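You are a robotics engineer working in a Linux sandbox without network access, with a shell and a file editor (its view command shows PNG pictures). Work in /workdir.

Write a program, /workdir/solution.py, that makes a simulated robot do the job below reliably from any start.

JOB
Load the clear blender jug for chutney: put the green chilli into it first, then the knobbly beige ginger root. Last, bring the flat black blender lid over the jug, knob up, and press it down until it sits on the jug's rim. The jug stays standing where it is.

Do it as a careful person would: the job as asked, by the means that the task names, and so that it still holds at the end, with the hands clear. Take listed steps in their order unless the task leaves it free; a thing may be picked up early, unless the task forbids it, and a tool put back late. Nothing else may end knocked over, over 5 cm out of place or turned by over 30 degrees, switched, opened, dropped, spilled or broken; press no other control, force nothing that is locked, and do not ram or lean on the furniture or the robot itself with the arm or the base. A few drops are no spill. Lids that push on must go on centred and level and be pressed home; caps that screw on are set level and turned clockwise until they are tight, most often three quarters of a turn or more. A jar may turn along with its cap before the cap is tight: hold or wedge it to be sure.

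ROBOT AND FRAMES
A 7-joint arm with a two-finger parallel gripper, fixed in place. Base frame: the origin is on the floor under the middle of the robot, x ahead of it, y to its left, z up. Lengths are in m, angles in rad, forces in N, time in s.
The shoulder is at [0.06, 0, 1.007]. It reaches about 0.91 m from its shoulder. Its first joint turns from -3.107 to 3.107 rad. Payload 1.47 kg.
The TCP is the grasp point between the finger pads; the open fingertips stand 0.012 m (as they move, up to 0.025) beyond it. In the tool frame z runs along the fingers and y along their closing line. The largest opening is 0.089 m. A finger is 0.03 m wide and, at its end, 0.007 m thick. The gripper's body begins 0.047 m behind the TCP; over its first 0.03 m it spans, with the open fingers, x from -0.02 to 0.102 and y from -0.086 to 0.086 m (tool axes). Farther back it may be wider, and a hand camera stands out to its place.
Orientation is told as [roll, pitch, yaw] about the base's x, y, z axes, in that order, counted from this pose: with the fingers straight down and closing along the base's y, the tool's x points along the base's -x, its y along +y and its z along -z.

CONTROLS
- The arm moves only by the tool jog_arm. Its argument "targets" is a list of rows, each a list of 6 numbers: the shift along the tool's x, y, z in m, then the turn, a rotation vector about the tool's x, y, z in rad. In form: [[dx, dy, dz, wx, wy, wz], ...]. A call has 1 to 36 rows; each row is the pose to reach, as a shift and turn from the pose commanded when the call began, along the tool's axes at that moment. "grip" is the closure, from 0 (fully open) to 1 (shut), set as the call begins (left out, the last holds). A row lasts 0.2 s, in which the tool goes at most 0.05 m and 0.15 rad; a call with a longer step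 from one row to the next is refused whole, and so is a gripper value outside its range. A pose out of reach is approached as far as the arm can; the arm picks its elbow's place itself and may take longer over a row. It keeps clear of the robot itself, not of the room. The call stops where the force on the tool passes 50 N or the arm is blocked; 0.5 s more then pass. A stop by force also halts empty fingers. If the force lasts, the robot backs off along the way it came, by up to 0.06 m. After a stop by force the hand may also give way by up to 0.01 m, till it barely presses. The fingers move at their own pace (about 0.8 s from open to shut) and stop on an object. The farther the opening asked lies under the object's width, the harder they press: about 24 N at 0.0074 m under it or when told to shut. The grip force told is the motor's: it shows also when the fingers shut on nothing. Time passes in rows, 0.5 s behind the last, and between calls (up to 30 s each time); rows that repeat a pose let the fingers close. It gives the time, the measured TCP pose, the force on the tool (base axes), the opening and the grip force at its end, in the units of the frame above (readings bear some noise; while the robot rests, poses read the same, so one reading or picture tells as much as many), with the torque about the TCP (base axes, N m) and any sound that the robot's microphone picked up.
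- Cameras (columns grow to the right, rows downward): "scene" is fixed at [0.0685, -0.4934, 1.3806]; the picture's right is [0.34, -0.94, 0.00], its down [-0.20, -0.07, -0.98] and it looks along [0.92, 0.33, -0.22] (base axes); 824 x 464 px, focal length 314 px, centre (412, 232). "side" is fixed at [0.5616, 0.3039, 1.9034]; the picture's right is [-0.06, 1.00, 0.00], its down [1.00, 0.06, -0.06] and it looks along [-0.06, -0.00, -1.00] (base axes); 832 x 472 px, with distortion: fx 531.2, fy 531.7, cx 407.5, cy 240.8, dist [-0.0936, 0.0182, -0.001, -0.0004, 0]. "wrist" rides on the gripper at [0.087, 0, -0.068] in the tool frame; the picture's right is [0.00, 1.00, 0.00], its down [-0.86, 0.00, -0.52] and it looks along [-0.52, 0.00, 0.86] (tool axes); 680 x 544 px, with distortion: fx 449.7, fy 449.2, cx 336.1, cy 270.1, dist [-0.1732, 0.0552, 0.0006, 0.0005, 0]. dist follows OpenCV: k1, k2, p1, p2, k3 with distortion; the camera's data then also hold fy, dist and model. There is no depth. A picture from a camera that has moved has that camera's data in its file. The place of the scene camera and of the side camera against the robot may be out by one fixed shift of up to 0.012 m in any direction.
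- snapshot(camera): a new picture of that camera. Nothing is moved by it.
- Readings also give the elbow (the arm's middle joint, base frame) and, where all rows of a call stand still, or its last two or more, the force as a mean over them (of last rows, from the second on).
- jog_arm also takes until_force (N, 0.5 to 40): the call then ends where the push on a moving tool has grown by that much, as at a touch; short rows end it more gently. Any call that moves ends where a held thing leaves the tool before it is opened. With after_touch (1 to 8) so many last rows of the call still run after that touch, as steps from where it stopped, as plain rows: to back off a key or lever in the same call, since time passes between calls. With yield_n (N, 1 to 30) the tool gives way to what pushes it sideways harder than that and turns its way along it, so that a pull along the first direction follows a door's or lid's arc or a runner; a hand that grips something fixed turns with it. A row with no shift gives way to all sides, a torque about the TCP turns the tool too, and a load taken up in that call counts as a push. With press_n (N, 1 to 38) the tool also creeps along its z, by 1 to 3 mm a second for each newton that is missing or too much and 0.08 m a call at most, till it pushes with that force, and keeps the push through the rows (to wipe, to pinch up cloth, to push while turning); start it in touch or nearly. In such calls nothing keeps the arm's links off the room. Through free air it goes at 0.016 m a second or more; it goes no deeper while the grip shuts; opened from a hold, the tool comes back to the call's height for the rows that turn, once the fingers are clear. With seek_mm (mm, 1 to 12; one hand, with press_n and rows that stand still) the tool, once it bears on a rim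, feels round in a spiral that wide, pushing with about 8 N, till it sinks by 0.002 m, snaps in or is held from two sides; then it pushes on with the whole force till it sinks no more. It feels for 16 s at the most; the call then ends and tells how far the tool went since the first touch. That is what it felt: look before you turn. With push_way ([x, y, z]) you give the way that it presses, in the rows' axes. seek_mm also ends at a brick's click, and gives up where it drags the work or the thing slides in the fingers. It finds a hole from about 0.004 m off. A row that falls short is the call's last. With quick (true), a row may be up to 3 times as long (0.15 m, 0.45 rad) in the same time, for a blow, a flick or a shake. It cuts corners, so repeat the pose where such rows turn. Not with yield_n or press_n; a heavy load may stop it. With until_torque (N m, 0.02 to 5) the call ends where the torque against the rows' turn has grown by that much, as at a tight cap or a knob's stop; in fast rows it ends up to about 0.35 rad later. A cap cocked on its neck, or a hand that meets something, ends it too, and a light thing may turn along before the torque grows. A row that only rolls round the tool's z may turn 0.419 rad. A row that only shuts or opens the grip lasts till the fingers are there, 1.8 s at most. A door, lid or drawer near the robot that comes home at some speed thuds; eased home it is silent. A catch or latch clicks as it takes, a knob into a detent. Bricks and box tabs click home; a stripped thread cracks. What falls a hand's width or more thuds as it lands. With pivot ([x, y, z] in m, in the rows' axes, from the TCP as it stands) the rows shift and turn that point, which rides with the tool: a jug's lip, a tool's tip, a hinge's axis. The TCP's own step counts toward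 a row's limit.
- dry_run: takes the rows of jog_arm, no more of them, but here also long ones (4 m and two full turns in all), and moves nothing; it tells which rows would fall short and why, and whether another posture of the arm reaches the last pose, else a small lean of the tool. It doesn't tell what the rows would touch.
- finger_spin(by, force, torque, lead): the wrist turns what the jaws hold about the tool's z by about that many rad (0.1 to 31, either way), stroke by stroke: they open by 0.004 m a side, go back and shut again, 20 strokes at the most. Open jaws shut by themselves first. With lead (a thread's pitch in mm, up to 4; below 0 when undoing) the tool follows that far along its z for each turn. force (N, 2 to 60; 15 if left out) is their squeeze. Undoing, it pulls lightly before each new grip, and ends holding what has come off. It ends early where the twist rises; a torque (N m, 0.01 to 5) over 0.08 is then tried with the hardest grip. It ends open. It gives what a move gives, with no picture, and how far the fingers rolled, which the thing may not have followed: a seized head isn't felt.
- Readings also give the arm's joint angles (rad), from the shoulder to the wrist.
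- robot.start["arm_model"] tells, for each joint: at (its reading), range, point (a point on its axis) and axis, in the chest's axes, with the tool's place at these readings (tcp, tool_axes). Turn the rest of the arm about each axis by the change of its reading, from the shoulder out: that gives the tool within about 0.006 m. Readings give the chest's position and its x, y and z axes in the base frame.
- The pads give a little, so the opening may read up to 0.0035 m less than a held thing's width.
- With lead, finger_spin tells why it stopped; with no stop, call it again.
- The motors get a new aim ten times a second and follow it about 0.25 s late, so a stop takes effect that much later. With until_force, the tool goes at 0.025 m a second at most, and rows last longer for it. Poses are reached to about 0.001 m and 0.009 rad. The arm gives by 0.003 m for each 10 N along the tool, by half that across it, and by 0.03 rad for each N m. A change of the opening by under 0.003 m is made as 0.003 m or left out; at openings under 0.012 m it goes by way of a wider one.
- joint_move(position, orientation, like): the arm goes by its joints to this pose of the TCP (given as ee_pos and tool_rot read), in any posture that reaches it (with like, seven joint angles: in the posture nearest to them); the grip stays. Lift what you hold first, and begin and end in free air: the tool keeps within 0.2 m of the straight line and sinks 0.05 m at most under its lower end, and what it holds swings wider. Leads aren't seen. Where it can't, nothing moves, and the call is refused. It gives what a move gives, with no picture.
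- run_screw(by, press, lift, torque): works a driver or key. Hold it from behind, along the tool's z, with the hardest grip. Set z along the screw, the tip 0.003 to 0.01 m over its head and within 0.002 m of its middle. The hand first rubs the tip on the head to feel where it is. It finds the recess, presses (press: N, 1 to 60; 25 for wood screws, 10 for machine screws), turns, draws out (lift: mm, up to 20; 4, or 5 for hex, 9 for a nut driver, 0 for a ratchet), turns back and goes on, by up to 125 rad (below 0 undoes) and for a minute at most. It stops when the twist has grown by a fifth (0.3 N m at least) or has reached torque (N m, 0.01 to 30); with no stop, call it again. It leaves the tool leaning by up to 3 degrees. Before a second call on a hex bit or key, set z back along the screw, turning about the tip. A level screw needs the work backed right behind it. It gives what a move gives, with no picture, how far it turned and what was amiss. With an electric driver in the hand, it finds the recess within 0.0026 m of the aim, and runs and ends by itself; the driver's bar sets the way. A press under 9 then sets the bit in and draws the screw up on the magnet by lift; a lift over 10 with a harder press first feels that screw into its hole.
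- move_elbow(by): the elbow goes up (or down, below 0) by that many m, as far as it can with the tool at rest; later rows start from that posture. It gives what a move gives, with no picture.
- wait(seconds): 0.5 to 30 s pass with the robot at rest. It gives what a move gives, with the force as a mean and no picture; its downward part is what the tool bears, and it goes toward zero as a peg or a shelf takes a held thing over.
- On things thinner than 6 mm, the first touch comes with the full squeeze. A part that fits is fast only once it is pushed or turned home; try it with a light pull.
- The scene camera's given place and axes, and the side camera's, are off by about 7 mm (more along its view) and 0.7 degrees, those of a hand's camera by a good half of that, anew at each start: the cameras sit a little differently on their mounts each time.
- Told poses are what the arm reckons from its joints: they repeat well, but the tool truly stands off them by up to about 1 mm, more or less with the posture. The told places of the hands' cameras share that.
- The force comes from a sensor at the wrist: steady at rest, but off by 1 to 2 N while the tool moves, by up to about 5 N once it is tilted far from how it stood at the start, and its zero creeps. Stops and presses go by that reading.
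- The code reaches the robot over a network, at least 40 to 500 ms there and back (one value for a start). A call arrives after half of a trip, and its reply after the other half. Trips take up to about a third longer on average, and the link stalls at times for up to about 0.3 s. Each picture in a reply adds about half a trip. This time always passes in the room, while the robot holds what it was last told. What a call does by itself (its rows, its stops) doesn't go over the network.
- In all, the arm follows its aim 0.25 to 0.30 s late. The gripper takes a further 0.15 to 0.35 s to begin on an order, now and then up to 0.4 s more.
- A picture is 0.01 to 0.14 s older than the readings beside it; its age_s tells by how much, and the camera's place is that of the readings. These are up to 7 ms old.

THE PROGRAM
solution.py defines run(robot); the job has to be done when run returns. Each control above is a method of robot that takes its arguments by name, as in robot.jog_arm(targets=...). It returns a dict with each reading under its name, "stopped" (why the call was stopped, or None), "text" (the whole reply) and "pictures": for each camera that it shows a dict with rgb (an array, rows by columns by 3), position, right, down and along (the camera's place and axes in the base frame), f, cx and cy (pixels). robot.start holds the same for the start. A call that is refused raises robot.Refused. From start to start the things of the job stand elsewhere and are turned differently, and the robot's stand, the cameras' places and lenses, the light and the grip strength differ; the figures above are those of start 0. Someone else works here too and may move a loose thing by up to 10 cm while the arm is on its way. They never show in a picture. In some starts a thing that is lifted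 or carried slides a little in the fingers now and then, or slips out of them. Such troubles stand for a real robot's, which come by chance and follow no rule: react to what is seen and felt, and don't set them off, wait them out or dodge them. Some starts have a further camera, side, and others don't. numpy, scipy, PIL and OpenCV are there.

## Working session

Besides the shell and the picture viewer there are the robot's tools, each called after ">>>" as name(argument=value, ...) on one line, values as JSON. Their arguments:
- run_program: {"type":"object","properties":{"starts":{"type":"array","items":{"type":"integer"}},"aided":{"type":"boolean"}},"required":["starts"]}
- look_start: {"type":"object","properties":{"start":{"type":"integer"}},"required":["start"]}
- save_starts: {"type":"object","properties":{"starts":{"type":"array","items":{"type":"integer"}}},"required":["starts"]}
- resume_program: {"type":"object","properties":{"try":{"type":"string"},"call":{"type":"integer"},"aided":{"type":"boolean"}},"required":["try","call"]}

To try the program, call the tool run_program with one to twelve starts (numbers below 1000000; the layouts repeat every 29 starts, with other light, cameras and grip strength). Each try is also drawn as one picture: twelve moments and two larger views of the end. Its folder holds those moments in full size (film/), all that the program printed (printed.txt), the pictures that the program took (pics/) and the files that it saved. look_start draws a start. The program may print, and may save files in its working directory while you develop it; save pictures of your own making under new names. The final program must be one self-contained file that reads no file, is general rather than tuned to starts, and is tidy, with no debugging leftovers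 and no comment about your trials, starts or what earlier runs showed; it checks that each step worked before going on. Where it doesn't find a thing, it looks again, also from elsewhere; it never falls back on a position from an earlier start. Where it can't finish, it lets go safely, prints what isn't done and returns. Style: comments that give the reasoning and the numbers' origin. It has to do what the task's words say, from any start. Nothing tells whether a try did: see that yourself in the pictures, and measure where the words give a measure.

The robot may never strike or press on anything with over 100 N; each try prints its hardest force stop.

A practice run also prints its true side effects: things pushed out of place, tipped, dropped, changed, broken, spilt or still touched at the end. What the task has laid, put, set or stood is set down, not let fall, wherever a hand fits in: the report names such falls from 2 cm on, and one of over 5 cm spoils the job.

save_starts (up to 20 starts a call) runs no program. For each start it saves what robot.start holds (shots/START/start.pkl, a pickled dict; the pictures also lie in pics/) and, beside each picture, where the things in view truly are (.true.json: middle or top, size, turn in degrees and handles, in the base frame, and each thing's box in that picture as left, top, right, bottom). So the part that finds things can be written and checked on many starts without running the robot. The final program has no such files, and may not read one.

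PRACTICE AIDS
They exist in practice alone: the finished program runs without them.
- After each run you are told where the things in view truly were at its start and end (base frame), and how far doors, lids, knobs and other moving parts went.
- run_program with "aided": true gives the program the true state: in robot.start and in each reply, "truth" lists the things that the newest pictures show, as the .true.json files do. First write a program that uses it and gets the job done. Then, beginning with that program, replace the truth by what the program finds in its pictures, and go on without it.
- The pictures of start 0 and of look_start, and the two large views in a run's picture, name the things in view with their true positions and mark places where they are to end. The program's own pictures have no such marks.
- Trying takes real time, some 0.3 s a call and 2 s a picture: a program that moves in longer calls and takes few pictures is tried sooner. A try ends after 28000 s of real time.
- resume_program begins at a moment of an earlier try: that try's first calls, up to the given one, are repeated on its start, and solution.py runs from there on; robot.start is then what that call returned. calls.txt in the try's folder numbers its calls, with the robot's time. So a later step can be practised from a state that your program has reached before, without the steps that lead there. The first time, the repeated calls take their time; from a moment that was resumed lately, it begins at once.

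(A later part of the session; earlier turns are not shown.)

```bash
cd /workdir && wc -l dev/core.py dev/wrap.py && sed -n 1,420p dev/core.py
```

```text
 1283 dev/core.py
   38 dev/wrap.py
 1321 total
"""Load the blender jug: the chilli goes in, then the ginger, then the lid is pressed on.

Everything is found with the wrist camera, the only one that can be brought close.  A survey
calibrates that camera and maps the worktop; every thing is looked at again right before the
hand acts on it, and every step is checked by finger gap, touch and picture.

A pose is [x, y, z, roll, lean, heading]: heading is the compass direction of the hand's camera
side, lean swings the fingers toward that side, roll swings them along their closing line.
"""
import copy
import itertools

import cv2
import numpy as np
from scipy import ndimage
from scipy.optimize import least_squares
from scipy.spatial import cKDTree
from scipy.spatial.transform import Rotation

# ---- The things' shapes (m), measured in rectified wrist pictures -------------------------------
# Circles that show as edges: (radius, height over the thing's foot, weight in the match).
JUG_RINGS = ((0.0295, 0.028, 1.0),      # steel hub
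             (0.047, 0.022, 0.7),       # black foot
             (0.059, 0.062, 0.5),       # where the bowl turns into the wall
             (0.0695, 0.205, 1.0),      # rim, outside
             (0.0665, 0.205, 0.5))      # rim, inside
LID_RINGS = ((0.072, 0.0215, 1.0),      # edge
             (0.024, 0.035, 0.7))       # knob
JUG_MATCH = 0.27            # part of the jug matches its rings by 0.3 or more, other things by less
JUG_HEIGHT = 0.205
JUG_WALL = ((0.022, 0.032, 0.062, 0.205), (0.047, 0.051, 0.059, 0.0695))    # heights, radii
# The handle's middle line as (distance from the jug's axis, height), and its tube's radius.
HANDLE = np.array([(0.072, 0.177), (0.098, 0.173), (0.109, 0.158), (0.109, 0.100),
                   (0.100, 0.088), (0.072, 0.072)])
HANDLE_TUBE = 0.0085
LID_RADIUS, LID_HEIGHT = 0.073, 0.039
LID_SHOULDER = 0.027        # the lid's top beside the knob, over its foot
LID_PLUG = 0.012            # how deep the plug under the lid sinks into the jug
KNOB = 0.050                # the knob's width between the pads
# Per food: its thickness, its area (m^2) and length from above, how steeply it is held over the jug
# and whether it is tender.  The chilli is as long as the jug is wide, so it would jam if it went in
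# level, and it is hollow, so the jaws' full 20 to 30 N may crush it.
FOODS = {"chilli": dict(thick=0.015, area=15.5e-4, length=0.112, slope=0.75, tender=True),
         "ginger": dict(thick=0.026, area=38.5e-4, length=0.097, slope=0.35, tender=False)}
UTENSIL = 0.03              # how high the utensils on the worktop lie
STOVE = 0.17                # how high the stove stands with what is on it

# ---- The hand (tool frame), from the robot's description and pictures of it ---------------------
FULL_GAP = 0.089
CAMERA = np.array([0.087, 0.0, -0.068])
CAMERA_TILT = 0.544         # at this lean the camera looks straight down: atan(0.52 / 0.86)
FINGERS_DOWN = np.diag([-1.0, 1.0, -1.0])
UP = np.array([0.0, 0.0, 1.0])
TOUCH = 3.5                 # N; a moving tool's force reading is off by up to 2 N
SKIM = 0.0015               # m between fingertips and worktop, whose height is known to 1 mm
PRESS = 15.0                # N; firm, yet its sideways part stays too small to shove the jug


class Setback(Exception):
    """A step went wrong in a way that looking again and retrying may mend."""


class GiveUp(Exception):
    """The job can't be finished."""


# ==== Geometry ===================================================================================

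def wrap(angle):
    return (angle + np.pi) % (2 * np.pi) - np.pi


def compass(angle):
    return np.array([np.cos(angle), np.sin(angle), 0.0])


def axes_of(pose):
    """The tool's axes as columns; takes one pose or an array of them."""
    angles = np.asarray(pose)[..., 3:] + [0, 0, np.pi]
    return Rotation.from_euler("xyz", angles).as_matrix() @ FINGERS_DOWN


def moved(pose, shift):
    return np.r_[pose[:3] + shift, pose[3:]]


def steps(way, shift, turn):
    """Poses along straight legs through the given ones, at most so far apart."""
    out = []
    for a, b in zip(way, way[1:]):
        n = max(np.linalg.norm((b - a)[:3]) / shift, np.abs((b - a)[3:]).sum() / turn, 1)
        out += list(np.linspace(a, b, int(np.ceil(n)) + 1)[1:])
    return np.array(out)


def tip_reach(gap):
    """How far the fingertips stand beyond the TCP: they ride on links of 0.055 m, which gives
    the described 0.012 m when open and 0.025 m at the most."""
    return np.sqrt(0.055 ** 2 - (gap / 2 - 0.009) ** 2) - 0.030


def hand_spheres(gap):
    """Spheres (x, y, z, radius) that fill the hand at this opening."""
    tip, half = tip_reach(gap), gap / 2
    rods = [((0.037, 0, -0.125, 0.006), (0.093, 0, -0.083, 0.006)),        # camera's stalk
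            ((0.093, 0, -0.083, 0.021), (0.093, 0, -0.083, 0.021)),        # camera
            ((-0.040, 0, -0.090, 0.022), (-0.040, 0, -0.106, 0.022)),      # box opposite to it
            ((0, 0, -0.150, 0.046), (0, 0, -0.280, 0.046))]                # wrist
    for side in (-1, 1):
        for x in (-0.0115, 0, 0.0115):                                     # finger
            rods += [((x, side * (half + 0.0035), tip - 0.0035, 0.0035),
                      (x, side * (half + 0.0035), tip - 0.015, 0.0035)),
                     ((x * 0.8, side * (half + 0.006), tip - 0.020, 0.006),
                      (x * 0.7, side * (half + 0.009), tip - 0.046, 0.009))]
        elbow = (0, side * (0.046 + 0.38 * gap), -0.024 - 0.51 * gap, 0.008)
        rods += [((0, side * (half + 0.012), tip - 0.046, 0.008), elbow),  # knuckles
                 (elbow, (0, side * 0.040, -0.085, 0.008))]
        for x, y in itertools.product((-1, 1), (0.013, 0.039)):            # body
            rods.append(((x * 0.012, side * y, -0.059, 0.013), (x * 0.023, side * y * 0.8, -0.140, 0.016)))
    out = []
    for a, b in np.array(rods, float):
        out += list(np.linspace(a, b, int(np.linalg.norm((b - a)[:3]) / a[3]) + 2))
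    return np.array(out)


def handle_line(foot, angle, count=40):
    """Points along the middle of the jug's handle, for one direction of it or several."""
    run_ = np.r_[0, np.cumsum(np.linalg.norm(np.diff(HANDLE, axis=0), axis=1))]
    at = np.linspace(0, run_[-1], count)
    out, height = np.interp(at, run_, HANDLE[:, 0]), np.interp(at, run_, HANDLE[:, 1])
    angle = np.asarray(angle)[..., None]
    return foot + np.stack(np.broadcast_arrays(out * np.cos(angle), out * np.sin(angle), height), -1)


def circles(feet, normals, radius, height, count=120):
    """One circle of points about each foot, square to its normal: (feet, count, 3)."""
    u = np.cross(normals, [0.6, 0.8, 0.0])
    u /= np.linalg.norm(u, axis=-1, keepdims=True)
    v = np.cross(normals, u)
    t = np.linspace(0, 2 * np.pi, count, endpoint=False)[:, None]
    return (feet + height * normals)[:, None] + radius * (np.cos(t) * u[:, None] + np.sin(t) * v[:, None])


def beside_and_over(beside, over):
    """The distance from an upright cylinder, given how far a point is beside it and over it."""
    return np.where((beside > 0) & (over > 0), np.hypot(beside, over), np.maximum(beside, over))


def tilt_of(normal):
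    return float(np.arccos(np.clip(normal[2], -1, 1)))


# ==== Pictures ===================================================================================

class View:
    """A wrist picture with its camera, and a mask of the pixels that the hand leaves free."""

    def __init__(self, picture, pose, gap, mount):
        self.rgb = np.ascontiguousarray(picture["rgb"])
        self.height, self.width = self.rgb.shape[:2]
        self.told_at = np.array(picture["position"], float)
        told = np.column_stack([picture["right"], picture["down"], picture["along"]])
        self.told_axes = Rotation.from_matrix(told).as_matrix()
        self.K = np.array([[picture["f"], 0, picture["cx"]],
                           [0, picture.get("fy", picture["f"]), picture["cy"]], [0, 0, 1]], float)
        self.dist = np.array(picture.get("dist", np.zeros(5)), float)
        self.pose, self.gap = pose, gap
        # In log brightness, an edge on the black things counts as much as one on the floor.
        self.log = np.log(cv2.GaussianBlur(self.rgb.astype(np.float32).mean(2), (0, 0), 0.7) + 8)
        self.remount(mount)

    def remount(self, mount):
        """Correct the told place by the mount's error: a turn and a shift in the camera's axes."""
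        self.axes = self.told_axes @ Rotation.from_rotvec(mount[:3]).as_matrix()
        self.at = self.told_at + self.told_axes @ mount[3:6]
        self.free = np.ones((self.height, self.width), bool)
        tip, tool = tip_reach(self.gap), axes_of(self.pose)
        for side in (-1, 1):
            # A finger and its knuckle as two boxes, 0.003 m larger than they are.
            for thick, end, back in ((0.015, tip + 0.003, -0.03), (0.043, tip - 0.038, -0.045)):
                box = itertools.product((-0.018, 0.018), side * (self.gap / 2 + np.array([-0.003, thick])),
                                        (end, back))
                self.hide(self.pose[:3] + np.array(list(box)) @ tool.T)

    def hide(self, points):
        """Mask out what the hull of these points covers."""
        mask = self.free.astype(np.uint8)
        cv2.fillConvexPoly(mask, cv2.convexHull(self.project(points).astype(np.int32)), 0)
        self.free, self.fields = mask > 0, {}

    def without(self, mask):
        """A copy of the view in which these pixels, and the edges round them, don't count."""
        view = copy.copy(self)
        view.free, view.fields = self.free & ~ndimage.binary_dilation(mask, iterations=3), {}
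        return view

    def project(self, points):
        local = (points - self.at) @ self.axes
        depth = np.maximum(local[..., 2], 1e-3)
        x, y = local[..., 0] / depth, local[..., 1] / depth
        k1, k2, p1, p2, k3 = self.dist
        r2 = np.minimum(x * x + y * y, 1.5)     # the lens model only holds within the picture
        k = 1 + r2 * (k1 + r2 * (k2 + r2 * k3))
        u = self.K[0, 0] * (x * k + 2 * p1 * x * y + p2 * (r2 + 2 * x * x)) + self.K[0, 2]
        v = self.K[1, 1] * (y * k + 2 * p2 * x * y + p1 * (r2 + 2 * y * y)) + self.K[1, 2]
        return np.clip(np.stack([u, v], -1), -5000, 5000).astype(np.float32)

    def rays(self, pixels):
        """The pixels' directions in the camera's axes."""
        flat = cv2.undistortPointsIter(np.array(pixels, float).reshape(-1, 1, 2), self.K, self.dist, None, None,
                                       (cv2.TERM_CRITERIA_COUNT, 20, 0)).reshape(-1, 2)
        return np.c_[flat, np.ones(len(flat))]

    def on_level(self, pixels, z):
        way = self.rays(pixels) @ self.axes.T
        return self.at + way * ((z - self.at[2]) / np.minimum(way[:, 2], -1e-6))[:, None]

    def read(self, mask, pixels):
        """A mask's values at these pixels; False outside the picture."""
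        u, v = np.rint(pixels[..., 0]).astype(int), np.rint(pixels[..., 1]).astype(int)
        inside = (u >= 2) & (v >= 2) & (u < self.width - 2) & (v < self.height - 2)
        return inside & mask[np.clip(v, 0, self.height - 1), np.clip(u, 0, self.width - 1)]

    def sees(self, pixels):
        return self.read(self.free, pixels)

    def plan(self, image, grid, z):
        """The image as a plan of the level z, and where that plan is valid."""
        pixels = self.project(np.dstack([grid, np.full(grid.shape[:2], z)]))
        return cv2.remap(image, pixels, None, cv2.INTER_LINEAR, borderMode=cv2.BORDER_REPLICATE), self.sees(pixels)

    def agreement(self, pixels, tangents, blur=0):
        """How well the picture's edges run along the tangents: 1 along, -1 across, 0 on average
        in noise.  Strength hardly counts, so the jug's faint rim weighs as much as its hub."""
        if blur not in self.fields:
            image = cv2.GaussianBlur(self.log, (0, 0), blur) if blur else self.log
            self.fields[blur] = np.dstack(edge_field(image, 0.012 / (1 + blur), self.free))
        field = cv2.remap(self.fields[blur], pixels, None, cv2.INTER_LINEAR)
        x, y = tangents[..., 0], tangents[..., 1]
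        return (field[..., 0] * (y * y - x * x) - 2 * field[..., 1] * x * y) / (x * x + y * y + 1e-12)


def edge_field(image, grain, valid):
    """Cosine and sine of twice the gradient's direction, fading out under the grain's level."""
    gx, gy = cv2.Sobel(image, cv2.CV_32F, 1, 0) / 8, cv2.Sobel(image, cv2.CV_32F, 0, 1) / 8
    scale = (valid / (gx * gx + gy * gy + grain ** 2)).astype(np.float32)
    return (gx * gx - gy * gy) * scale, 2 * gx * gy * scale


def plan_grid(centre, half, cell):
    line = np.arange(-half, half, cell)
    return np.dstack(np.meshgrid(centre[0] + line, centre[1] + line))


def calibrate(views):
    """The camera mount's error and the worktop's height, from features shared by the views.

    The told mount is off by about 4 mm and 0.4 degrees, and the lid has only 4 mm of play.  The
    right mount makes the rays to a feature meet, and most features lie on one level: the worktop.
    """
    sift = cv2.SIFT_create(3000, contrastThreshold=0.015)
    features = []
    for view in views:
        grey = (16 * np.sqrt(view.rgb.mean(2))).astype(np.uint8)       # lifts the dark speckle
        points, marks = sift.detectAndCompute(grey, view.free.astype(np.uint8))
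        features.append((view.rays([p.pt for p in points]), marks) if len(points) > 10 else None)
    pairs = []
    for (i, a), (j, b) in itertools.combinations([f for f in enumerate(features) if f[1]], 2):
        for best, second in cv2.BFMatcher().knnMatch(a[1], b[1], k=2):
            if best.distance < 0.8 * second.distance:
                pairs.append((i, j, a[0][best.queryIdx], b[0][best.trainIdx]))
    if len(pairs) < 200:
        raise Setback("the pictures share too few features")
    first, second, ray_a, ray_b = map(np.array, zip(*pairs))
    told_at, told_axes = np.array([v.told_at for v in views]), np.array([v.told_axes for v in views])

    def meet(x):
        """Per pair: height and range where the rays pass, by how much they miss each other, and
        how far apart they hit the level x[6]."""
        at, axes = told_at + told_axes @ x[3:6], told_axes @ Rotation.from_rotvec(x[:3]).as_matrix()
        a, b = np.einsum("nij,nj->ni", axes[first], ray_a), np.einsum("nij,nj->ni", axes[second], ray_b)
        base, across = at[second] - at[first], np.cross(a, b)
        size = np.linalg.norm(across, axis=1) + 1e-9
        reach = (np.cross(base, b) * across).sum(1) / size ** 2
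        hits = [at[k] + ray * ((x[6] - at[k, 2]) / ray[:, 2])[:, None] for k, ray in ((first, a), (second, b))]
        return at[first, 2] + reach * a[:, 2], reach, (base * across).sum(1) / size, (hits[0] - hits[1])[:, :2]

    x = np.zeros(7)
    heights, reach, miss, _ = meet(x)
    heights = heights[(abs(miss) < 0.015) & (reach > 0.15) & (reach < 0.9)]    # not floor, not hand
    if len(heights) < 100:
        raise Setback("no worktop shows in the pictures")
    x[6] = heights[np.argmax([(abs(heights - z) < 0.008).sum() for z in heights])]
    for tolerance in (0.015, 0.006, 0.003, 0.002):
        _, reach, miss, apart = meet(x)
        level = np.linalg.norm(apart, axis=1) < tolerance
        other = ~level & (abs(miss) < tolerance) & (reach > 0.15) & (reach < 1.6)

        def errors(y):
            # Each in units of its spread: half a pixel, one pixel, and the mount's described error.
            _, _, missed, split = meet(y)
            return np.r_[split[level].ravel() / 0.0007, missed[other] / (0.002 * reach[other]),
                         y[:3] / 0.005, y[3:6] / 0.003]

        x = least_squares(errors, x, loss="soft_l1", x_scale=0.005).x
    if level.sum() < 60:
        raise Setback("the camera's calibration doesn't settle")
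    return x[:6], x[6]


def tall_things(views, top, centre, home, low_things):
    """Points round the centre, from 0.05 m to the stove's height, where something may stand.

    Space is free where a camera looked through it onto the worktop's speckle as a second view
    shows it too, onto one of the low things, or onto the floor between the worktop and home.
    """
    half, cell = 0.45, 0.0015
    grid, speckle, valids = plan_grid(centre, half, cell), [], []
    for view in views:
        plan, valid = view.plan(view.log, grid, top)
        fine = cv2.GaussianBlur(plan, (0, 0), 0.7) - cv2.GaussianBlur(plan, (0, 0), 3)
        speckle.append(fine / np.sqrt(cv2.GaussianBlur(fine * fine, (0, 0), 4) + 0.004 ** 2) * valid)
        valids.append(valid[2::4, 2::4])
    grid, cell = grid[2::4, 2::4], 4 * cell
    bare = np.zeros((len(views),) + grid.shape[:2], bool)
    for (i, a), (j, b) in itertools.combinations(enumerate(speckle), 2):
        # Bare worktop correlates by about 0.8, anything else by under 0.4.
        alike = cv2.GaussianBlur(cv2.resize(a * b, grid.shape[1::-1], interpolation=cv2.INTER_AREA), (0, 0), 1.7)
        bare[[i, j]] |= ndimage.binary_opening(alike > 0.5, iterations=2)
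    out = np.linalg.norm(grid - home[:2], axis=-1)
    sector = np.rint((np.arctan2(grid[..., 1] - home[1], grid[..., 0] - home[0]) + np.pi) / 0.03).astype(int)
    edge = np.full(sector.max() + 1, np.inf)
    np.minimum.at(edge, sector[bare.any(0)], out[bare.any(0)])
    floor, apart = out < edge[sector] + 0.02, np.linalg.norm(grid - centre[:2], axis=-1)
    known = floor | np.any([np.linalg.norm(grid - p[:2], axis=-1) < 0.085 for p in low_things], 0)
    # Closing the masks by 0.03 m fills the strips that thin utensils leave in them.
    disc = cv2.getStructuringElement(cv2.MORPH_ELLIPSE, (11, 11))
    clear = [cv2.morphologyEx((b | known).astype(np.uint8), cv2.MORPH_CLOSE, disc) * v for b, v in zip(bare, valids)]
    near, points = grid[(apart < 0.2) & ~floor], []
    for height in np.arange(0.05, STOVE + 0.001, 0.01):
        free = np.zeros(len(near), bool)
        for view, mask in zip(views, clear):
            behind = view.at[:2] + (near - view.at[:2]) / (1 - height / (view.at[2] - top))
            free |= ndimage.map_coordinates(mask, ((behind - grid[0, 0]) / cell).T[::-1], order=0) > 0
        points.append(np.c_[near[~free], np.full((~free).sum(), top + height)])
    return np.vstack(points)


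def ring_match(views, rings, feet, normals=None, blur=0):
    """For each foot: the summed edge agreement along the rings, and how many views' worth of them
    was visible."""
    feet = np.atleast_2d(feet)
    normals = np.broadcast_to(UP if normals is None else normals, feet.shape)
    total, seen, whole = np.zeros(len(feet)), np.zeros(len(feet)), sum(ring[2] for ring in rings)
    for (radius, height, weight), view in itertools.product(rings, views):
        pixels = view.project(circles(feet, normals, radius, height))
        tangents = np.roll(pixels, -1, 1) - np.roll(pixels, 1, 1)
        total += weight / whole * view.agreement(pixels, tangents, blur).mean(1)
        seen += weight / whole * view.sees(pixels).mean(1)
    return total, seen


def ring_refine(views, rings, foot):
    """The best foot within 4 mm on the same level, its match (0.6 to 0.8 for the thing itself,
    under 0.35 for anything else) and the share of the rings seen."""
    feet = foot + np.mgrid[-10:11, -10:11, 0:1].reshape(3, -1).T * 0.0004
    total, seen = ring_match(views, rings, feet)
    weight, best = np.maximum(total - 0.75 * total.max(), 0) + 1e-12, total.argmax()
    # The added 0.1 keeps a scrap of a ring from passing for the whole thing.
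    return weight @ feet / weight.sum(), total[best] / (seen[best] + 0.1), seen[best]


def ring_search(views, rings, centre, half):
    """The foot of the upright thing with these rings on the centre's level, or None."""
    cell = 0.0015                               # about a pixel from the survey's height
    grid = plan_grid(centre, half + 0.075, cell)
    total, seen = np.zeros((2,) + grid.shape[:2], np.float32)
    for radius, height, weight in rings:
        size = int(radius / cell) + 2
        y, x = np.mgrid[-size:size + 1, -size:size + 1].astype(np.float32)
        square = x * x + y * y + 1e-6
        ring = np.exp(-0.5 * ((np.sqrt(square) - radius / cell) / 0.6) ** 2)
        ring *= weight / sum(r[2] for r in rings) / ring.sum()
        sums = np.zeros((3,) + grid.shape[:2], np.float32)
        for view in views:
            plan, valid = view.plan(view.log, grid, centre[2] + height)
            sums += np.array([*edge_field(plan, 0.015, valid), valid], np.float32)
        parts = [cv2.filter2D(part, -1, ring * kernel, borderType=cv2.BORDER_CONSTANT)
                 for part, kernel in zip(sums, ((x * x - y * y) / square, 2 * x * y / square, 1))]
        total, seen = total + parts[0] + parts[1], seen + parts[2]
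    score, found = total / (seen + 0.5), []
    for _ in range(3):
        row, column = np.unravel_index(score.argmax(), score.shape)
        foot, match, share = ring_refine(views, rings, np.r_[grid[row, column], centre[2]])
        if match > 0.42:
            found.append((match * share / (share + 0.5), foot))
        cv2.circle(score, (int(column), int(row)), 12, -1, -1)
    return max(found, key=lambda f: f[0])[1] if found else None


def handle_direction(views, foot):
    """The compass direction in which both flanks of the handle's tube show best."""
    angles = np.radians(np.arange(0, 360, 2.0))
    line = handle_line(foot, angles)
    along = np.gradient(line, axis=1)
    total, seen = 0, 0
    for view, side in itertools.product(views, (-1, 1)):
        across = np.cross(along, line - view.at)
        flank = line + side * HANDLE_TUBE * across / np.linalg.norm(across, axis=-1, keepdims=True)
        pixels = view.project(flank)
        total = total + view.agreement(pixels, view.project(flank + along) - pixels).mean(1)
        seen = seen + view.sees(pixels).mean(1)
    return angles[np.argmax(total / (seen + 1))]


def fit_lid(views, foot, normal, shift, tilt):
    """The lid's foot, normal and match near a guess that may be off by so much shift and tilt.

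    A random search that narrows in on the best matches, first in blurred pictures, where an edge
    draws from farther off.
```

```bash
cd /workdir && sed -n 420,830p dev/core.py
```

```text
    draws from farther off.
    """
    random = np.random.default_rng(0)
    u = np.cross(normal, [0.6, 0.8, 0.0])
    u /= np.linalg.norm(u)
    sideways = np.array([u, np.cross(normal, u)])
    # The lid is varied about the middle of its edge, so that shift and tilt hardly mix.
    edge = LID_RINGS[0][1]

    def lids(x):
        normals = normal + x[:, 3:] @ sideways
        normals /= np.linalg.norm(normals, axis=1, keepdims=True)
        return foot + edge * (normal - normals) + x[:, :3], normals

    spread = np.array([shift] * 3 + [tilt] * 2) / 2
    mean, cover = np.zeros(5), np.diag(spread ** 2)
    for blur in (4, 4, 4, 2, 2, 2, 0, 0, 0, 0, 0):
        x = random.multivariate_normal(mean, cover, 1500)
        total, seen = ring_match(views, LID_RINGS, *lids(x), blur)
        best = x[np.argsort(-total / (seen + 0.1))[:40]]
        mean, cover = best.mean(0), 2.5 * np.cov(best.T) + np.diag((spread / 200) ** 2)
    feet, normals = lids(mean[None])
    total, seen = ring_match(views, LID_RINGS, feet, normals)
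    return feet[0], normals[0], total[0] / (seen[0] + 0.1)


def worktop_colour(views):
    """The colour of the dark grey that fills most of the pictures; it shows the colour cast."""
    pixels = np.vstack([v.rgb[::4, ::4][v.free[::4, ::4]] for v in views]).astype(np.float32)
    dark = pixels[pixels.mean(1) < np.percentile(pixels.mean(1), 60)]
    return np.median(dark, axis=0) + 1


def food_mask(view, name, grey):
    """Pixels of the food's colour.  Without the cast, red : green : blue is about 0.5 : 1 : 0.37
    on the chilli and 1.2 : 1 : 0.64 on the ginger; the bounds lie halfway to grey and to wood."""
    red, green, blue = cv2.split(cv2.GaussianBlur(view.rgb, (0, 0), 0.8) / (grey / grey.mean()) + 2)
    if name == "chilli":
        return (green > 1.18 * red) & (green > 1.3 * blue) & (green > 22)
    return (red > 1.38 * blue) & (green > 1.22 * blue) & (red > 1.04 * green) & (red < 1.42 * green) & (red > 60)


def food_blobs(view, name, grey):
    """The outlines, in pixels, of the patches that have the food's colour."""
    mask = (food_mask(view, name, grey) & view.free).astype(np.uint8)
    mask = cv2.morphologyEx(mask, cv2.MORPH_CLOSE, np.ones((3, 3), np.uint8))
    blobs = []
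    for outline in cv2.findContours(mask, cv2.RETR_EXTERNAL, cv2.CHAIN_APPROX_NONE)[0]:
        if cv2.contourArea(outline) < 150:
            continue
        inside = cv2.drawContours(np.zeros_like(mask), [outline], 0, 1, -1) > 0
        # The ginger is twice as bright as the worktop or more; oil has its hue but is dark.
        if name == "chilli" or np.median(view.rgb[inside, 0]) > 1.9 * grey[0]:
            blobs.append(outline[:, 0].astype(float))
    return blobs


class Food:
    """A food's outline on the level of its middle, from its outline in a view."""

    def __init__(self, name, view, pixels, z):
        self.name, self.view, self.pixels = name, view, pixels
        self.outline = view.on_level(pixels, z)
        moments = cv2.moments((self.outline[:, :2] * 1000).astype(np.float32))
        self.area = max(moments["m00"], 1e-6) / 1e6
        self.middle = np.array([moments["m10"] / self.area / 1e9, moments["m01"] / self.area / 1e9, z])
        self.angle = 0.5 * np.arctan2(2 * moments["mu11"], moments["mu20"] - moments["mu02"])
        self.length = np.ptp(self.outline @ compass(self.angle))
        self.whole = all(view.sees(pixels + step).all() for step in itertools.product((-3, 3), repeat=2))

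    def likeness(self):
        """1 at the food's own size, 0.6 at a quarter more or less area or a sixth in length."""
        own = FOODS[self.name]
        off = np.log(self.area / own["area"]) / 0.25, np.log(self.length / own["length"] + 1e-6) / 0.17
        return np.exp(-0.5 * np.square(off).sum())

    def core(self):
        """Points at least 2 mm inside the outline: they show the food's colour from any side."""
        polygon = (self.outline[:, :2] * 1000).astype(np.float32)
        grid = plan_grid(self.middle, 0.07, 0.003).reshape(-1, 2)
        grid = grid[[cv2.pointPolygonTest(polygon, tuple(1000 * p), True) > 2 for p in grid]]
        return np.c_[grid, np.full(len(grid), self.middle[2])]


def find_food(views, name, grey, top, near=None):
    """The food on the worktop that most views agree on, as the view from most nearly above shows
    it, or None.  Things of its colour at other heights don't line up between the views."""
    z = top + FOODS[name]["thick"] / 2
    found = [Food(name, view, pixels, z) for view in views for pixels in food_blobs(view, name, grey)]
    found = [f for f in found if f.likeness() > 0.02 and (near is None or np.linalg.norm(f.middle - near) < 0.2)]
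    groups = [[g for g in found if np.linalg.norm(g.middle - f.middle) < 0.025] for f in found]
    group = max(groups, key=lambda foods: sum(f.likeness() for f in foods), default=[])
    if sum(f.likeness() for f in group) < 0.1:
        return None
    return max(group, key=lambda f: f.whole + 0.5 * f.likeness() - 3 * np.linalg.norm((f.view.at - f.middle)[:2]))


def coverage(view, name, grey, points):
    """The share of the visible points that show the food's colour."""
    pixels = view.project(points)
    pixels = pixels[view.sees(pixels)]
    return view.read(food_mask(view, name, grey), pixels).mean() if len(pixels) >= 5 else 0.0


def low_clutter(food, grey, top):
    """Points of the utensils near the food: whatever is strongly coloured, or thin and bright."""
    view, grid, level = food.view, plan_grid(food.middle, 0.1, 0.002), top + UTENSIL / 2
    plan, valid = view.plan(view.rgb, grid, level)
    plan = plan / (grey / grey.mean()) + 4
    light = cv2.GaussianBlur(plan.mean(2), (0, 0), 0.8)
    coloured = plan.max(2) > 1.6 * plan.min(2)
    glinting = light > 1.9 * ndimage.grey_opening(light, size=9)
    own = view.plan(food_mask(view, food.name, grey).astype(np.float32), grid, level)[0] > 0.2
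    patches, _ = ndimage.label((coloured | glinting) & valid & ~ndimage.binary_dilation(own, iterations=2))
    # A patch of under 1 cm^2 is a glint on the worktop or the chilli's pale stalk.
    places = grid[(patches > 0) & (np.bincount(patches.ravel())[patches] > 25)]
    return np.vstack([np.c_[places, np.full(len(places), top + z)] for z in np.arange(UTENSIL, 0, -0.004)])


def grips_on(food):
    """Ways to pinch the food, best first: (cost, middle, direction across the pads, width).

    A good pinch touches at two points that face each other, well inside the 0.03 m wide pads,
    on a line through the food's middle of mass.
    """
    grips = []
    for turn, slide in itertools.product(np.linspace(-0.5, 0.5, 11), np.linspace(-0.036, 0.036, 19)):
        along, across = compass(food.angle + turn), compass(food.angle + turn + np.pi / 2)
        x, y = (food.outline - food.middle) @ along - slide, (food.outline - food.middle) @ across
        under = abs(x) < 0.016
        if under.sum() < 8:
            continue
        x, y = x[under], y[under]
        left, right = x[y > y.max() - 0.0012], x[y < y.min() + 0.0012]
        width = np.ptp(y)
        skew = max(left.min() - right.max(), right.min() - left.max(), 0) / width
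        outermost = max(abs(left).min(), abs(right).min())
        if 0.012 < width < FULL_GAP - 0.012:
            # A thin food is swung square to the pads, so only a thick one may be taken askew.
            askew = abs(turn) * (0.5 if width > 0.04 else 4)
            cost = abs(slide) / 0.02 + 4 * skew + max(outermost - 0.007, 0) / 0.008 + askew
            grips.append((cost, food.middle + slide * along + across * (y.max() + y.min()) / 2, food.angle + turn, width))
    # Of grips within 7 mm and 0.2 rad of each other, the best stands for all.
    distinct = []
    for grip in sorted(grips, key=lambda grip: grip[0]):
        if all(np.linalg.norm(grip[1] - g[1]) > 0.007 or abs(grip[2] - g[2]) > 0.21 for g in distinct):
            distinct.append(grip)
    return distinct[:16]


def lowered(poses, gap, width, ground):
    """Poses with the TCP at a grip's middle, shifted so that the fingertips skim the ground with the
    pads on both sides of that middle; and how far each lets the fingertips reach past it."""
    tools, lean, height = axes_of(poses), abs(poses[:, 4]) + 1e-6, poses[:, 2] - ground - SKIM
    # A leaning pad stands on a corner.  The food goes in the middle of the pad's level cut at its
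    # height, which runs from one long edge to the tip's edge or to the other long edge.
    behind = height * np.tan(lean)
    cut = (np.minimum(height / np.tan(lean), 0.03 / np.cos(lean) - behind) - behind) / 2
    side = np.where(poses[:, 4] > 0, -1.0, 1.0)
    in_pad = np.c_[side * (0.015 - cut * np.cos(lean) - height * np.sin(lean)), 0 * cut,
                   tip_reach(width) + cut * np.sin(lean) - height * np.cos(lean)]
    places = poses[:, :3] - np.einsum("nij,nj->ni", tools, in_pad)
    corners = np.array([(x, y * (g / 2 + 0.007), tip_reach(g)) for g in (gap, width)
                        for x in (-0.015, 0.015) for y in (-1, 1)])
    rise = ground + SKIM - places[:, 2] - (tools[:, 2] @ corners.T).min(1)
    places -= tools[:, :, 2] * (rise / -tools[:, 2, 2])[:, None]
    return np.c_[places, poses[:, 3:]], height - rise


# ==== The arm ====================================================================================

class Arm:
    """Moves the hand through poses and keeps its last readings."""

    def __init__(self, robot):
        self.robot = robot
        model = robot.start["arm_model"]
        joints, tcp, along = np.array(model["point"]), np.array(model["tcp"]), np.array(model["axis"][6])
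        chest = np.array(robot.start["chest axes"]).T
        self.shoulder = robot.start["chest position"] + chest @ joints[1]
        self.span = np.linalg.norm(joints[3] - joints[1]) + np.linalg.norm(joints[5] - joints[3])
        self.wrist_back = (tcp - joints[5]) @ along
        self.wrist_aside = np.linalg.norm(tcp - joints[5] - self.wrist_back * along)
        self.note(robot.start)
        self.asked = self.gap           # the opening last asked for

    def note(self, reply):
        roll, lean, yaw = reply["tool_rot"]
        self.pose = np.r_[reply["ee_pos"], roll, lean, self.heading_at(reply["ee_pos"], yaw - np.pi)]
        self.gap, self.reply = reply["finger_gap"], reply
        return reply

    def bearing(self, point):
        return np.arctan2(point[1] - self.shoulder[1], point[0] - self.shoulder[0])

    def distance(self, points):
        return np.linalg.norm(np.asarray(points)[..., :2] - self.shoulder[:2], axis=-1)

    def heading_at(self, point, heading):
        """The last joint is in the middle of its range when the camera faces away from the robot,
        so headings are counted within half a turn of that."""
        return self.bearing(point) + wrap(heading - self.bearing(point))

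    def around(self, bearing, distance, z, lean, turn=0.0):
        x, y, _ = self.shoulder + distance * compass(bearing)
        return np.array([x, y, z, 0, lean, bearing + turn])

    def wrists(self, poses):
        """Where the wrist joint is when it lies as near to the shoulder as it can."""
        along = axes_of(poses)[..., 2]
        back = poses[..., :3] - self.wrist_back * along
        inward = self.shoulder - back
        inward = inward - along * (inward * along).sum(-1, keepdims=True)
        return back + self.wrist_aside * inward / np.linalg.norm(inward, axis=-1, keepdims=True)

    def spare_reach(self, poses):
        """How far the arm is from being stretched, or folded to under 0.28 m."""
        length = np.linalg.norm(self.wrists(poses) - self.shoulder, axis=-1)
        return np.minimum(self.span - length, length - 0.28)

    def rows(self, poses):
        tool = axes_of(self.pose)
        turns = Rotation.from_matrix(tool.T @ axes_of(poses)).as_rotvec()
        return np.c_[(poses[:, :3] - self.pose[:3]) @ tool, turns].tolist()

    def can_follow(self, way):
        reply = self.robot.dry_run(targets=self.rows(steps([self.pose, *way], 0.1, 0.3)[:36]))
        return "row" not in str(reply.get("would fall short", "")).split("(")[0]

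    def follow(self, way, gently=False):
        """Go through these poses in free air."""
        # Rows count from the commanded pose, which a press leaves too deep; a second go mends that.
        for leg in (way, way[-1:]):
            poses = steps([self.pose, *leg], *((0.025, 0.08) if gently else (0.04, 0.125)))
            poses = np.vstack([poses, poses[-1]])   # a row to settle in, so that pictures are sharp
            for start in range(0, len(poses), 36):
                self.note(self.robot.jog_arm(targets=self.rows(poses[start:start + 36])))
                if self.reply["stopped"]:
                    raise Setback("a move was stopped: " + self.reply["stopped"])
            if not self.misses(way[-1], 0.008):
                return
        raise Setback("the arm fell short of a pose")

    def misses(self, pose, limit):
        turn = Rotation.from_matrix(axes_of(self.pose).T @ axes_of(pose)).magnitude()
        return np.linalg.norm(self.pose[:3] - pose[:3]) > limit or turn > 10 * limit

    def settle(self, pose):
        """Take out what a long move leaves over: its rows count from a pose known to 0.009 rad."""
        for _ in range(2):
            if self.misses(pose, 0.0012):
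                self.follow([pose])

    def feel(self, pose, step=0.003):
        """Creep to the pose; True if something was touched on the way.  The arm stops 0.25 s late,
        so at 3 mm a row it presses 4 mm, or about 12 N, past a touch."""
        poses = steps([self.pose, pose], step, 0.03)
        for start in range(0, len(poses), 36):
            if self.note(self.robot.jog_arm(targets=self.rows(poses[start:start + 36]), until_force=TOUCH))["stopped"]:
                return True
        return False

    def press_down(self, force):
        way = (axes_of(self.pose).T @ -UP).tolist()
        return self.note(self.robot.jog_arm(targets=[[0.0] * 6] * 8, press_n=force, push_way=way))

    def set_gap(self, gap):
        self.asked = float(np.clip(gap, 0, FULL_GAP))
        self.note(self.robot.jog_arm(targets=[[0.0] * 6], grip=1 - self.asked / FULL_GAP))

    def pinch(self, gap):
        """Close from this opening on until the pads press with 8 N.  The jaws' smallest step, 3 mm,
        adds 12 N at the most, so the squeeze stays under 20 N."""
        while gap > 0.002:
            self.set_gap(gap)
            if self.reply["grip_force"] > 8:
                return
            gap -= 0.0031

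    def holds(self):
        """Fingers that have lost their load go slack or shut, and no load is thinner than 6 mm."""
        return self.gap > 0.006 and self.reply["grip_force"] > 2

    def swing_to(self, pose):
        """Go to a pose by the joints, into the posture with the elbow up and the wrist unwound."""
        like = [float(self.bearing(pose)), -0.2, 0.0, 1.8, 0.0, 1.0, float(self.bearing(pose) - pose[5])]
        orientation = [float(pose[3]), float(pose[4]), float(wrap(pose[5] + np.pi))]
        try:
            self.note(self.robot.joint_move(position=pose[:3].tolist(), orientation=orientation, like=like))
        except self.robot.Refused:
            self.follow([pose])


# ==== The job ====================================================================================

class Job:
    def __init__(self, robot):
        self.robot, self.arm = robot, Arm(robot)
        self.mount = np.zeros(6)
        self.top = self.grey = None     # the worktop's height and colour
        self.views = []                 # the survey's pictures
        self.jug = self.handle = None   # the jug's foot, and the direction of its handle
        self.jug_match = JUG_MATCH      # the match that bears out the jug's place in the next view
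        self.places = {}                # where the loose things were last seen
        self.load = None                # spheres of the held thing, in the tool frame
        self.lid_in_hand = None         # the held lid's foot and normal, in the tool frame
        self.taken_at = None            # the pose and the opening with which it was taken

    # ---- Moving clear of things -----------------------------------------------------------------

    def spheres(self, poses, gap):
        """The hand, its load and the wrist joint at these poses: middles and radii."""
        poses = np.atleast_2d(poses)
        body = hand_spheres(gap) if self.load is None else np.vstack([hand_spheres(gap), self.load])
        middles = poses[:, None, :3] + body[:, :3] @ axes_of(poses).transpose(0, 2, 1)
        return np.concatenate([middles, self.arm.wrists(poses)[:, None]], 1), np.r_[body[:, 3], 0.07]

    def room(self, poses, gap, hollow=False, lid=True):
        """Per pose, the clearance from the jug and the lid.  A hollow jug may be reached into."""
        points, radii = self.spheres(poses, gap)
        if self.jug is None:
            return points[..., 2].min(1) - (self.top + JUG_HEIGHT)
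        local = points - self.jug
        out = np.hypot(local[..., 0], local[..., 1]) - np.interp(local[..., 2], *JUG_WALL)
        out = abs(out + 0.002) - 0.002 if hollow else out
        clear = beside_and_over(out, local[..., 2] - JUG_HEIGHT)
        for point in handle_line(self.jug, self.handle, 14):
            clear = np.minimum(clear, np.linalg.norm(points - point, axis=-1) - HANDLE_TUBE - 0.002)
        if lid and "lid" in self.places:
            local = points - self.places["lid"]
            out = np.hypot(local[..., 0], local[..., 1]) - LID_RADIUS
            clear = np.minimum(clear, beside_and_over(out, local[..., 2] - LID_HEIGHT))
        return (clear - radii).min(1)

    def intrusion(self, poses, gap, obstacles, margin):
        """Per pose, how far the hand comes within the margin of a tree of obstacle points."""
        points, radii = self.spheres(poses, gap)
        distances, _ = obstacles.query(points, distance_upper_bound=radii.max() + margin)
        return np.maximum(margin + radii - distances, 0).max(1)

    def tall_near(self, place, view):
        """The tall obstacles round a place, from the survey and a view from above it."""
        return cKDTree(tall_things([*self.views, view], self.top, place, self.arm.shoulder, [place, *self.places.values()]))

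    def lifted(self, pose):
        """The pose raised until all of the hand and its load passes over the jug, and drawn in as
        far as the arm's reach asks."""
        points, radii = self.spheres(pose, self.arm.gap)
        pose = moved(pose, UP * max(self.top + JUG_HEIGHT + 0.04 - (points[0, :, 2] - radii).min(), 0))
        while self.arm.spare_reach(pose) < 0.006 and self.arm.distance(pose) > 0.55:
            pose = moved(pose, -0.005 * compass(self.arm.bearing(pose)))
        return pose

    def route(self, start, goal):
        """The simplest way that keeps 0.03 m from the jug, or as far as its own ends do."""
        back, ahead = (moved(pose, -0.08 * axes_of(pose)[:, 2]) for pose in (start, goal))
        ways = [[goal], [self.lifted(start), goal], [self.lifted(goal), goal],
                [self.lifted(start), self.lifted(goal), goal],
                [back, self.lifted(back), goal], [self.lifted(start), self.lifted(ahead), ahead, goal],
                [back, self.lifted(back), self.lifted(ahead), ahead, goal]]
        wanted = min(0.03, self.room(np.array([start, goal]), self.arm.gap).min() - 0.002)
        rated = []
        for way in ways:
            poses = steps([start, *way], 0.01, 0.05)
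            if self.arm.spare_reach(poses).min() > min(0.003, self.arm.spare_reach(start)):
                rated.append((min(self.room(poses, self.arm.gap).min(), wanted), -len(rated), way))
                if rated[-1][0] >= wanted:
                    break
        if not rated or max(rated)[0] < min(wanted, 0.005):
            return None
        return max(rated)[2]

    def go(self, goal):
        way = self.route(self.arm.pose, goal)
        if way is None:
            raise Setback("there is no clear way for the hand")
        self.arm.follow(way, gently=self.load is not None)
        self.check_hold()

    def check_hold(self):
        if self.load is None:
            return
        if self.arm.reply["grip_force"] < 5:        # a tapered thing has slid toward its thin end
            self.arm.pinch(self.arm.asked - 0.0031)
        if not self.arm.holds():
            self.load = None
            raise Setback("the load slipped out of the fingers")

    # ---- Looking --------------------------------------------------------------------------------

    def snap(self, hide_load=True):
        view = View(self.robot.snapshot(camera="wrist")["pictures"]["wrist"], self.arm.pose, self.arm.gap, self.mount)
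        if self.load is not None and hide_load:
            grown = np.vstack([self.load[:, :3] + step * self.load[:, 3:] for step in np.vstack([np.eye(3), -np.eye(3)])])
            view.hide(self.arm.pose[:3] + grown @ axes_of(self.arm.pose).T)
        return view

    def look_at(self, point, back=0.0, aside=0.0, height=0.40):
        """A view of a point from so high over the worktop, so far toward the robot and to the left.
        From 0.40 m the fingertips stay 0.07 m over the jug.  The point is put a little above the
        picture's middle, where the fingers don't cover it."""
        bearing = self.arm.bearing(point)
        back = max(back, self.arm.distance(point) - 0.75)
        eye = np.r_[point[:2], self.top + height] - back * compass(bearing) + aside * compass(bearing + np.pi / 2)
        lean = CAMERA_TILT + np.arctan2(back, eye[2] - point[2]) - 0.06
        pose = np.r_[eye, 0, lean, bearing]
        self.go(moved(pose, -axes_of(pose) @ CAMERA))
        return self.snap()

    def sweep(self, bearings, lean=0.62):
        """Pictures along an arc at the height at which the hand starts; from there each takes in
```

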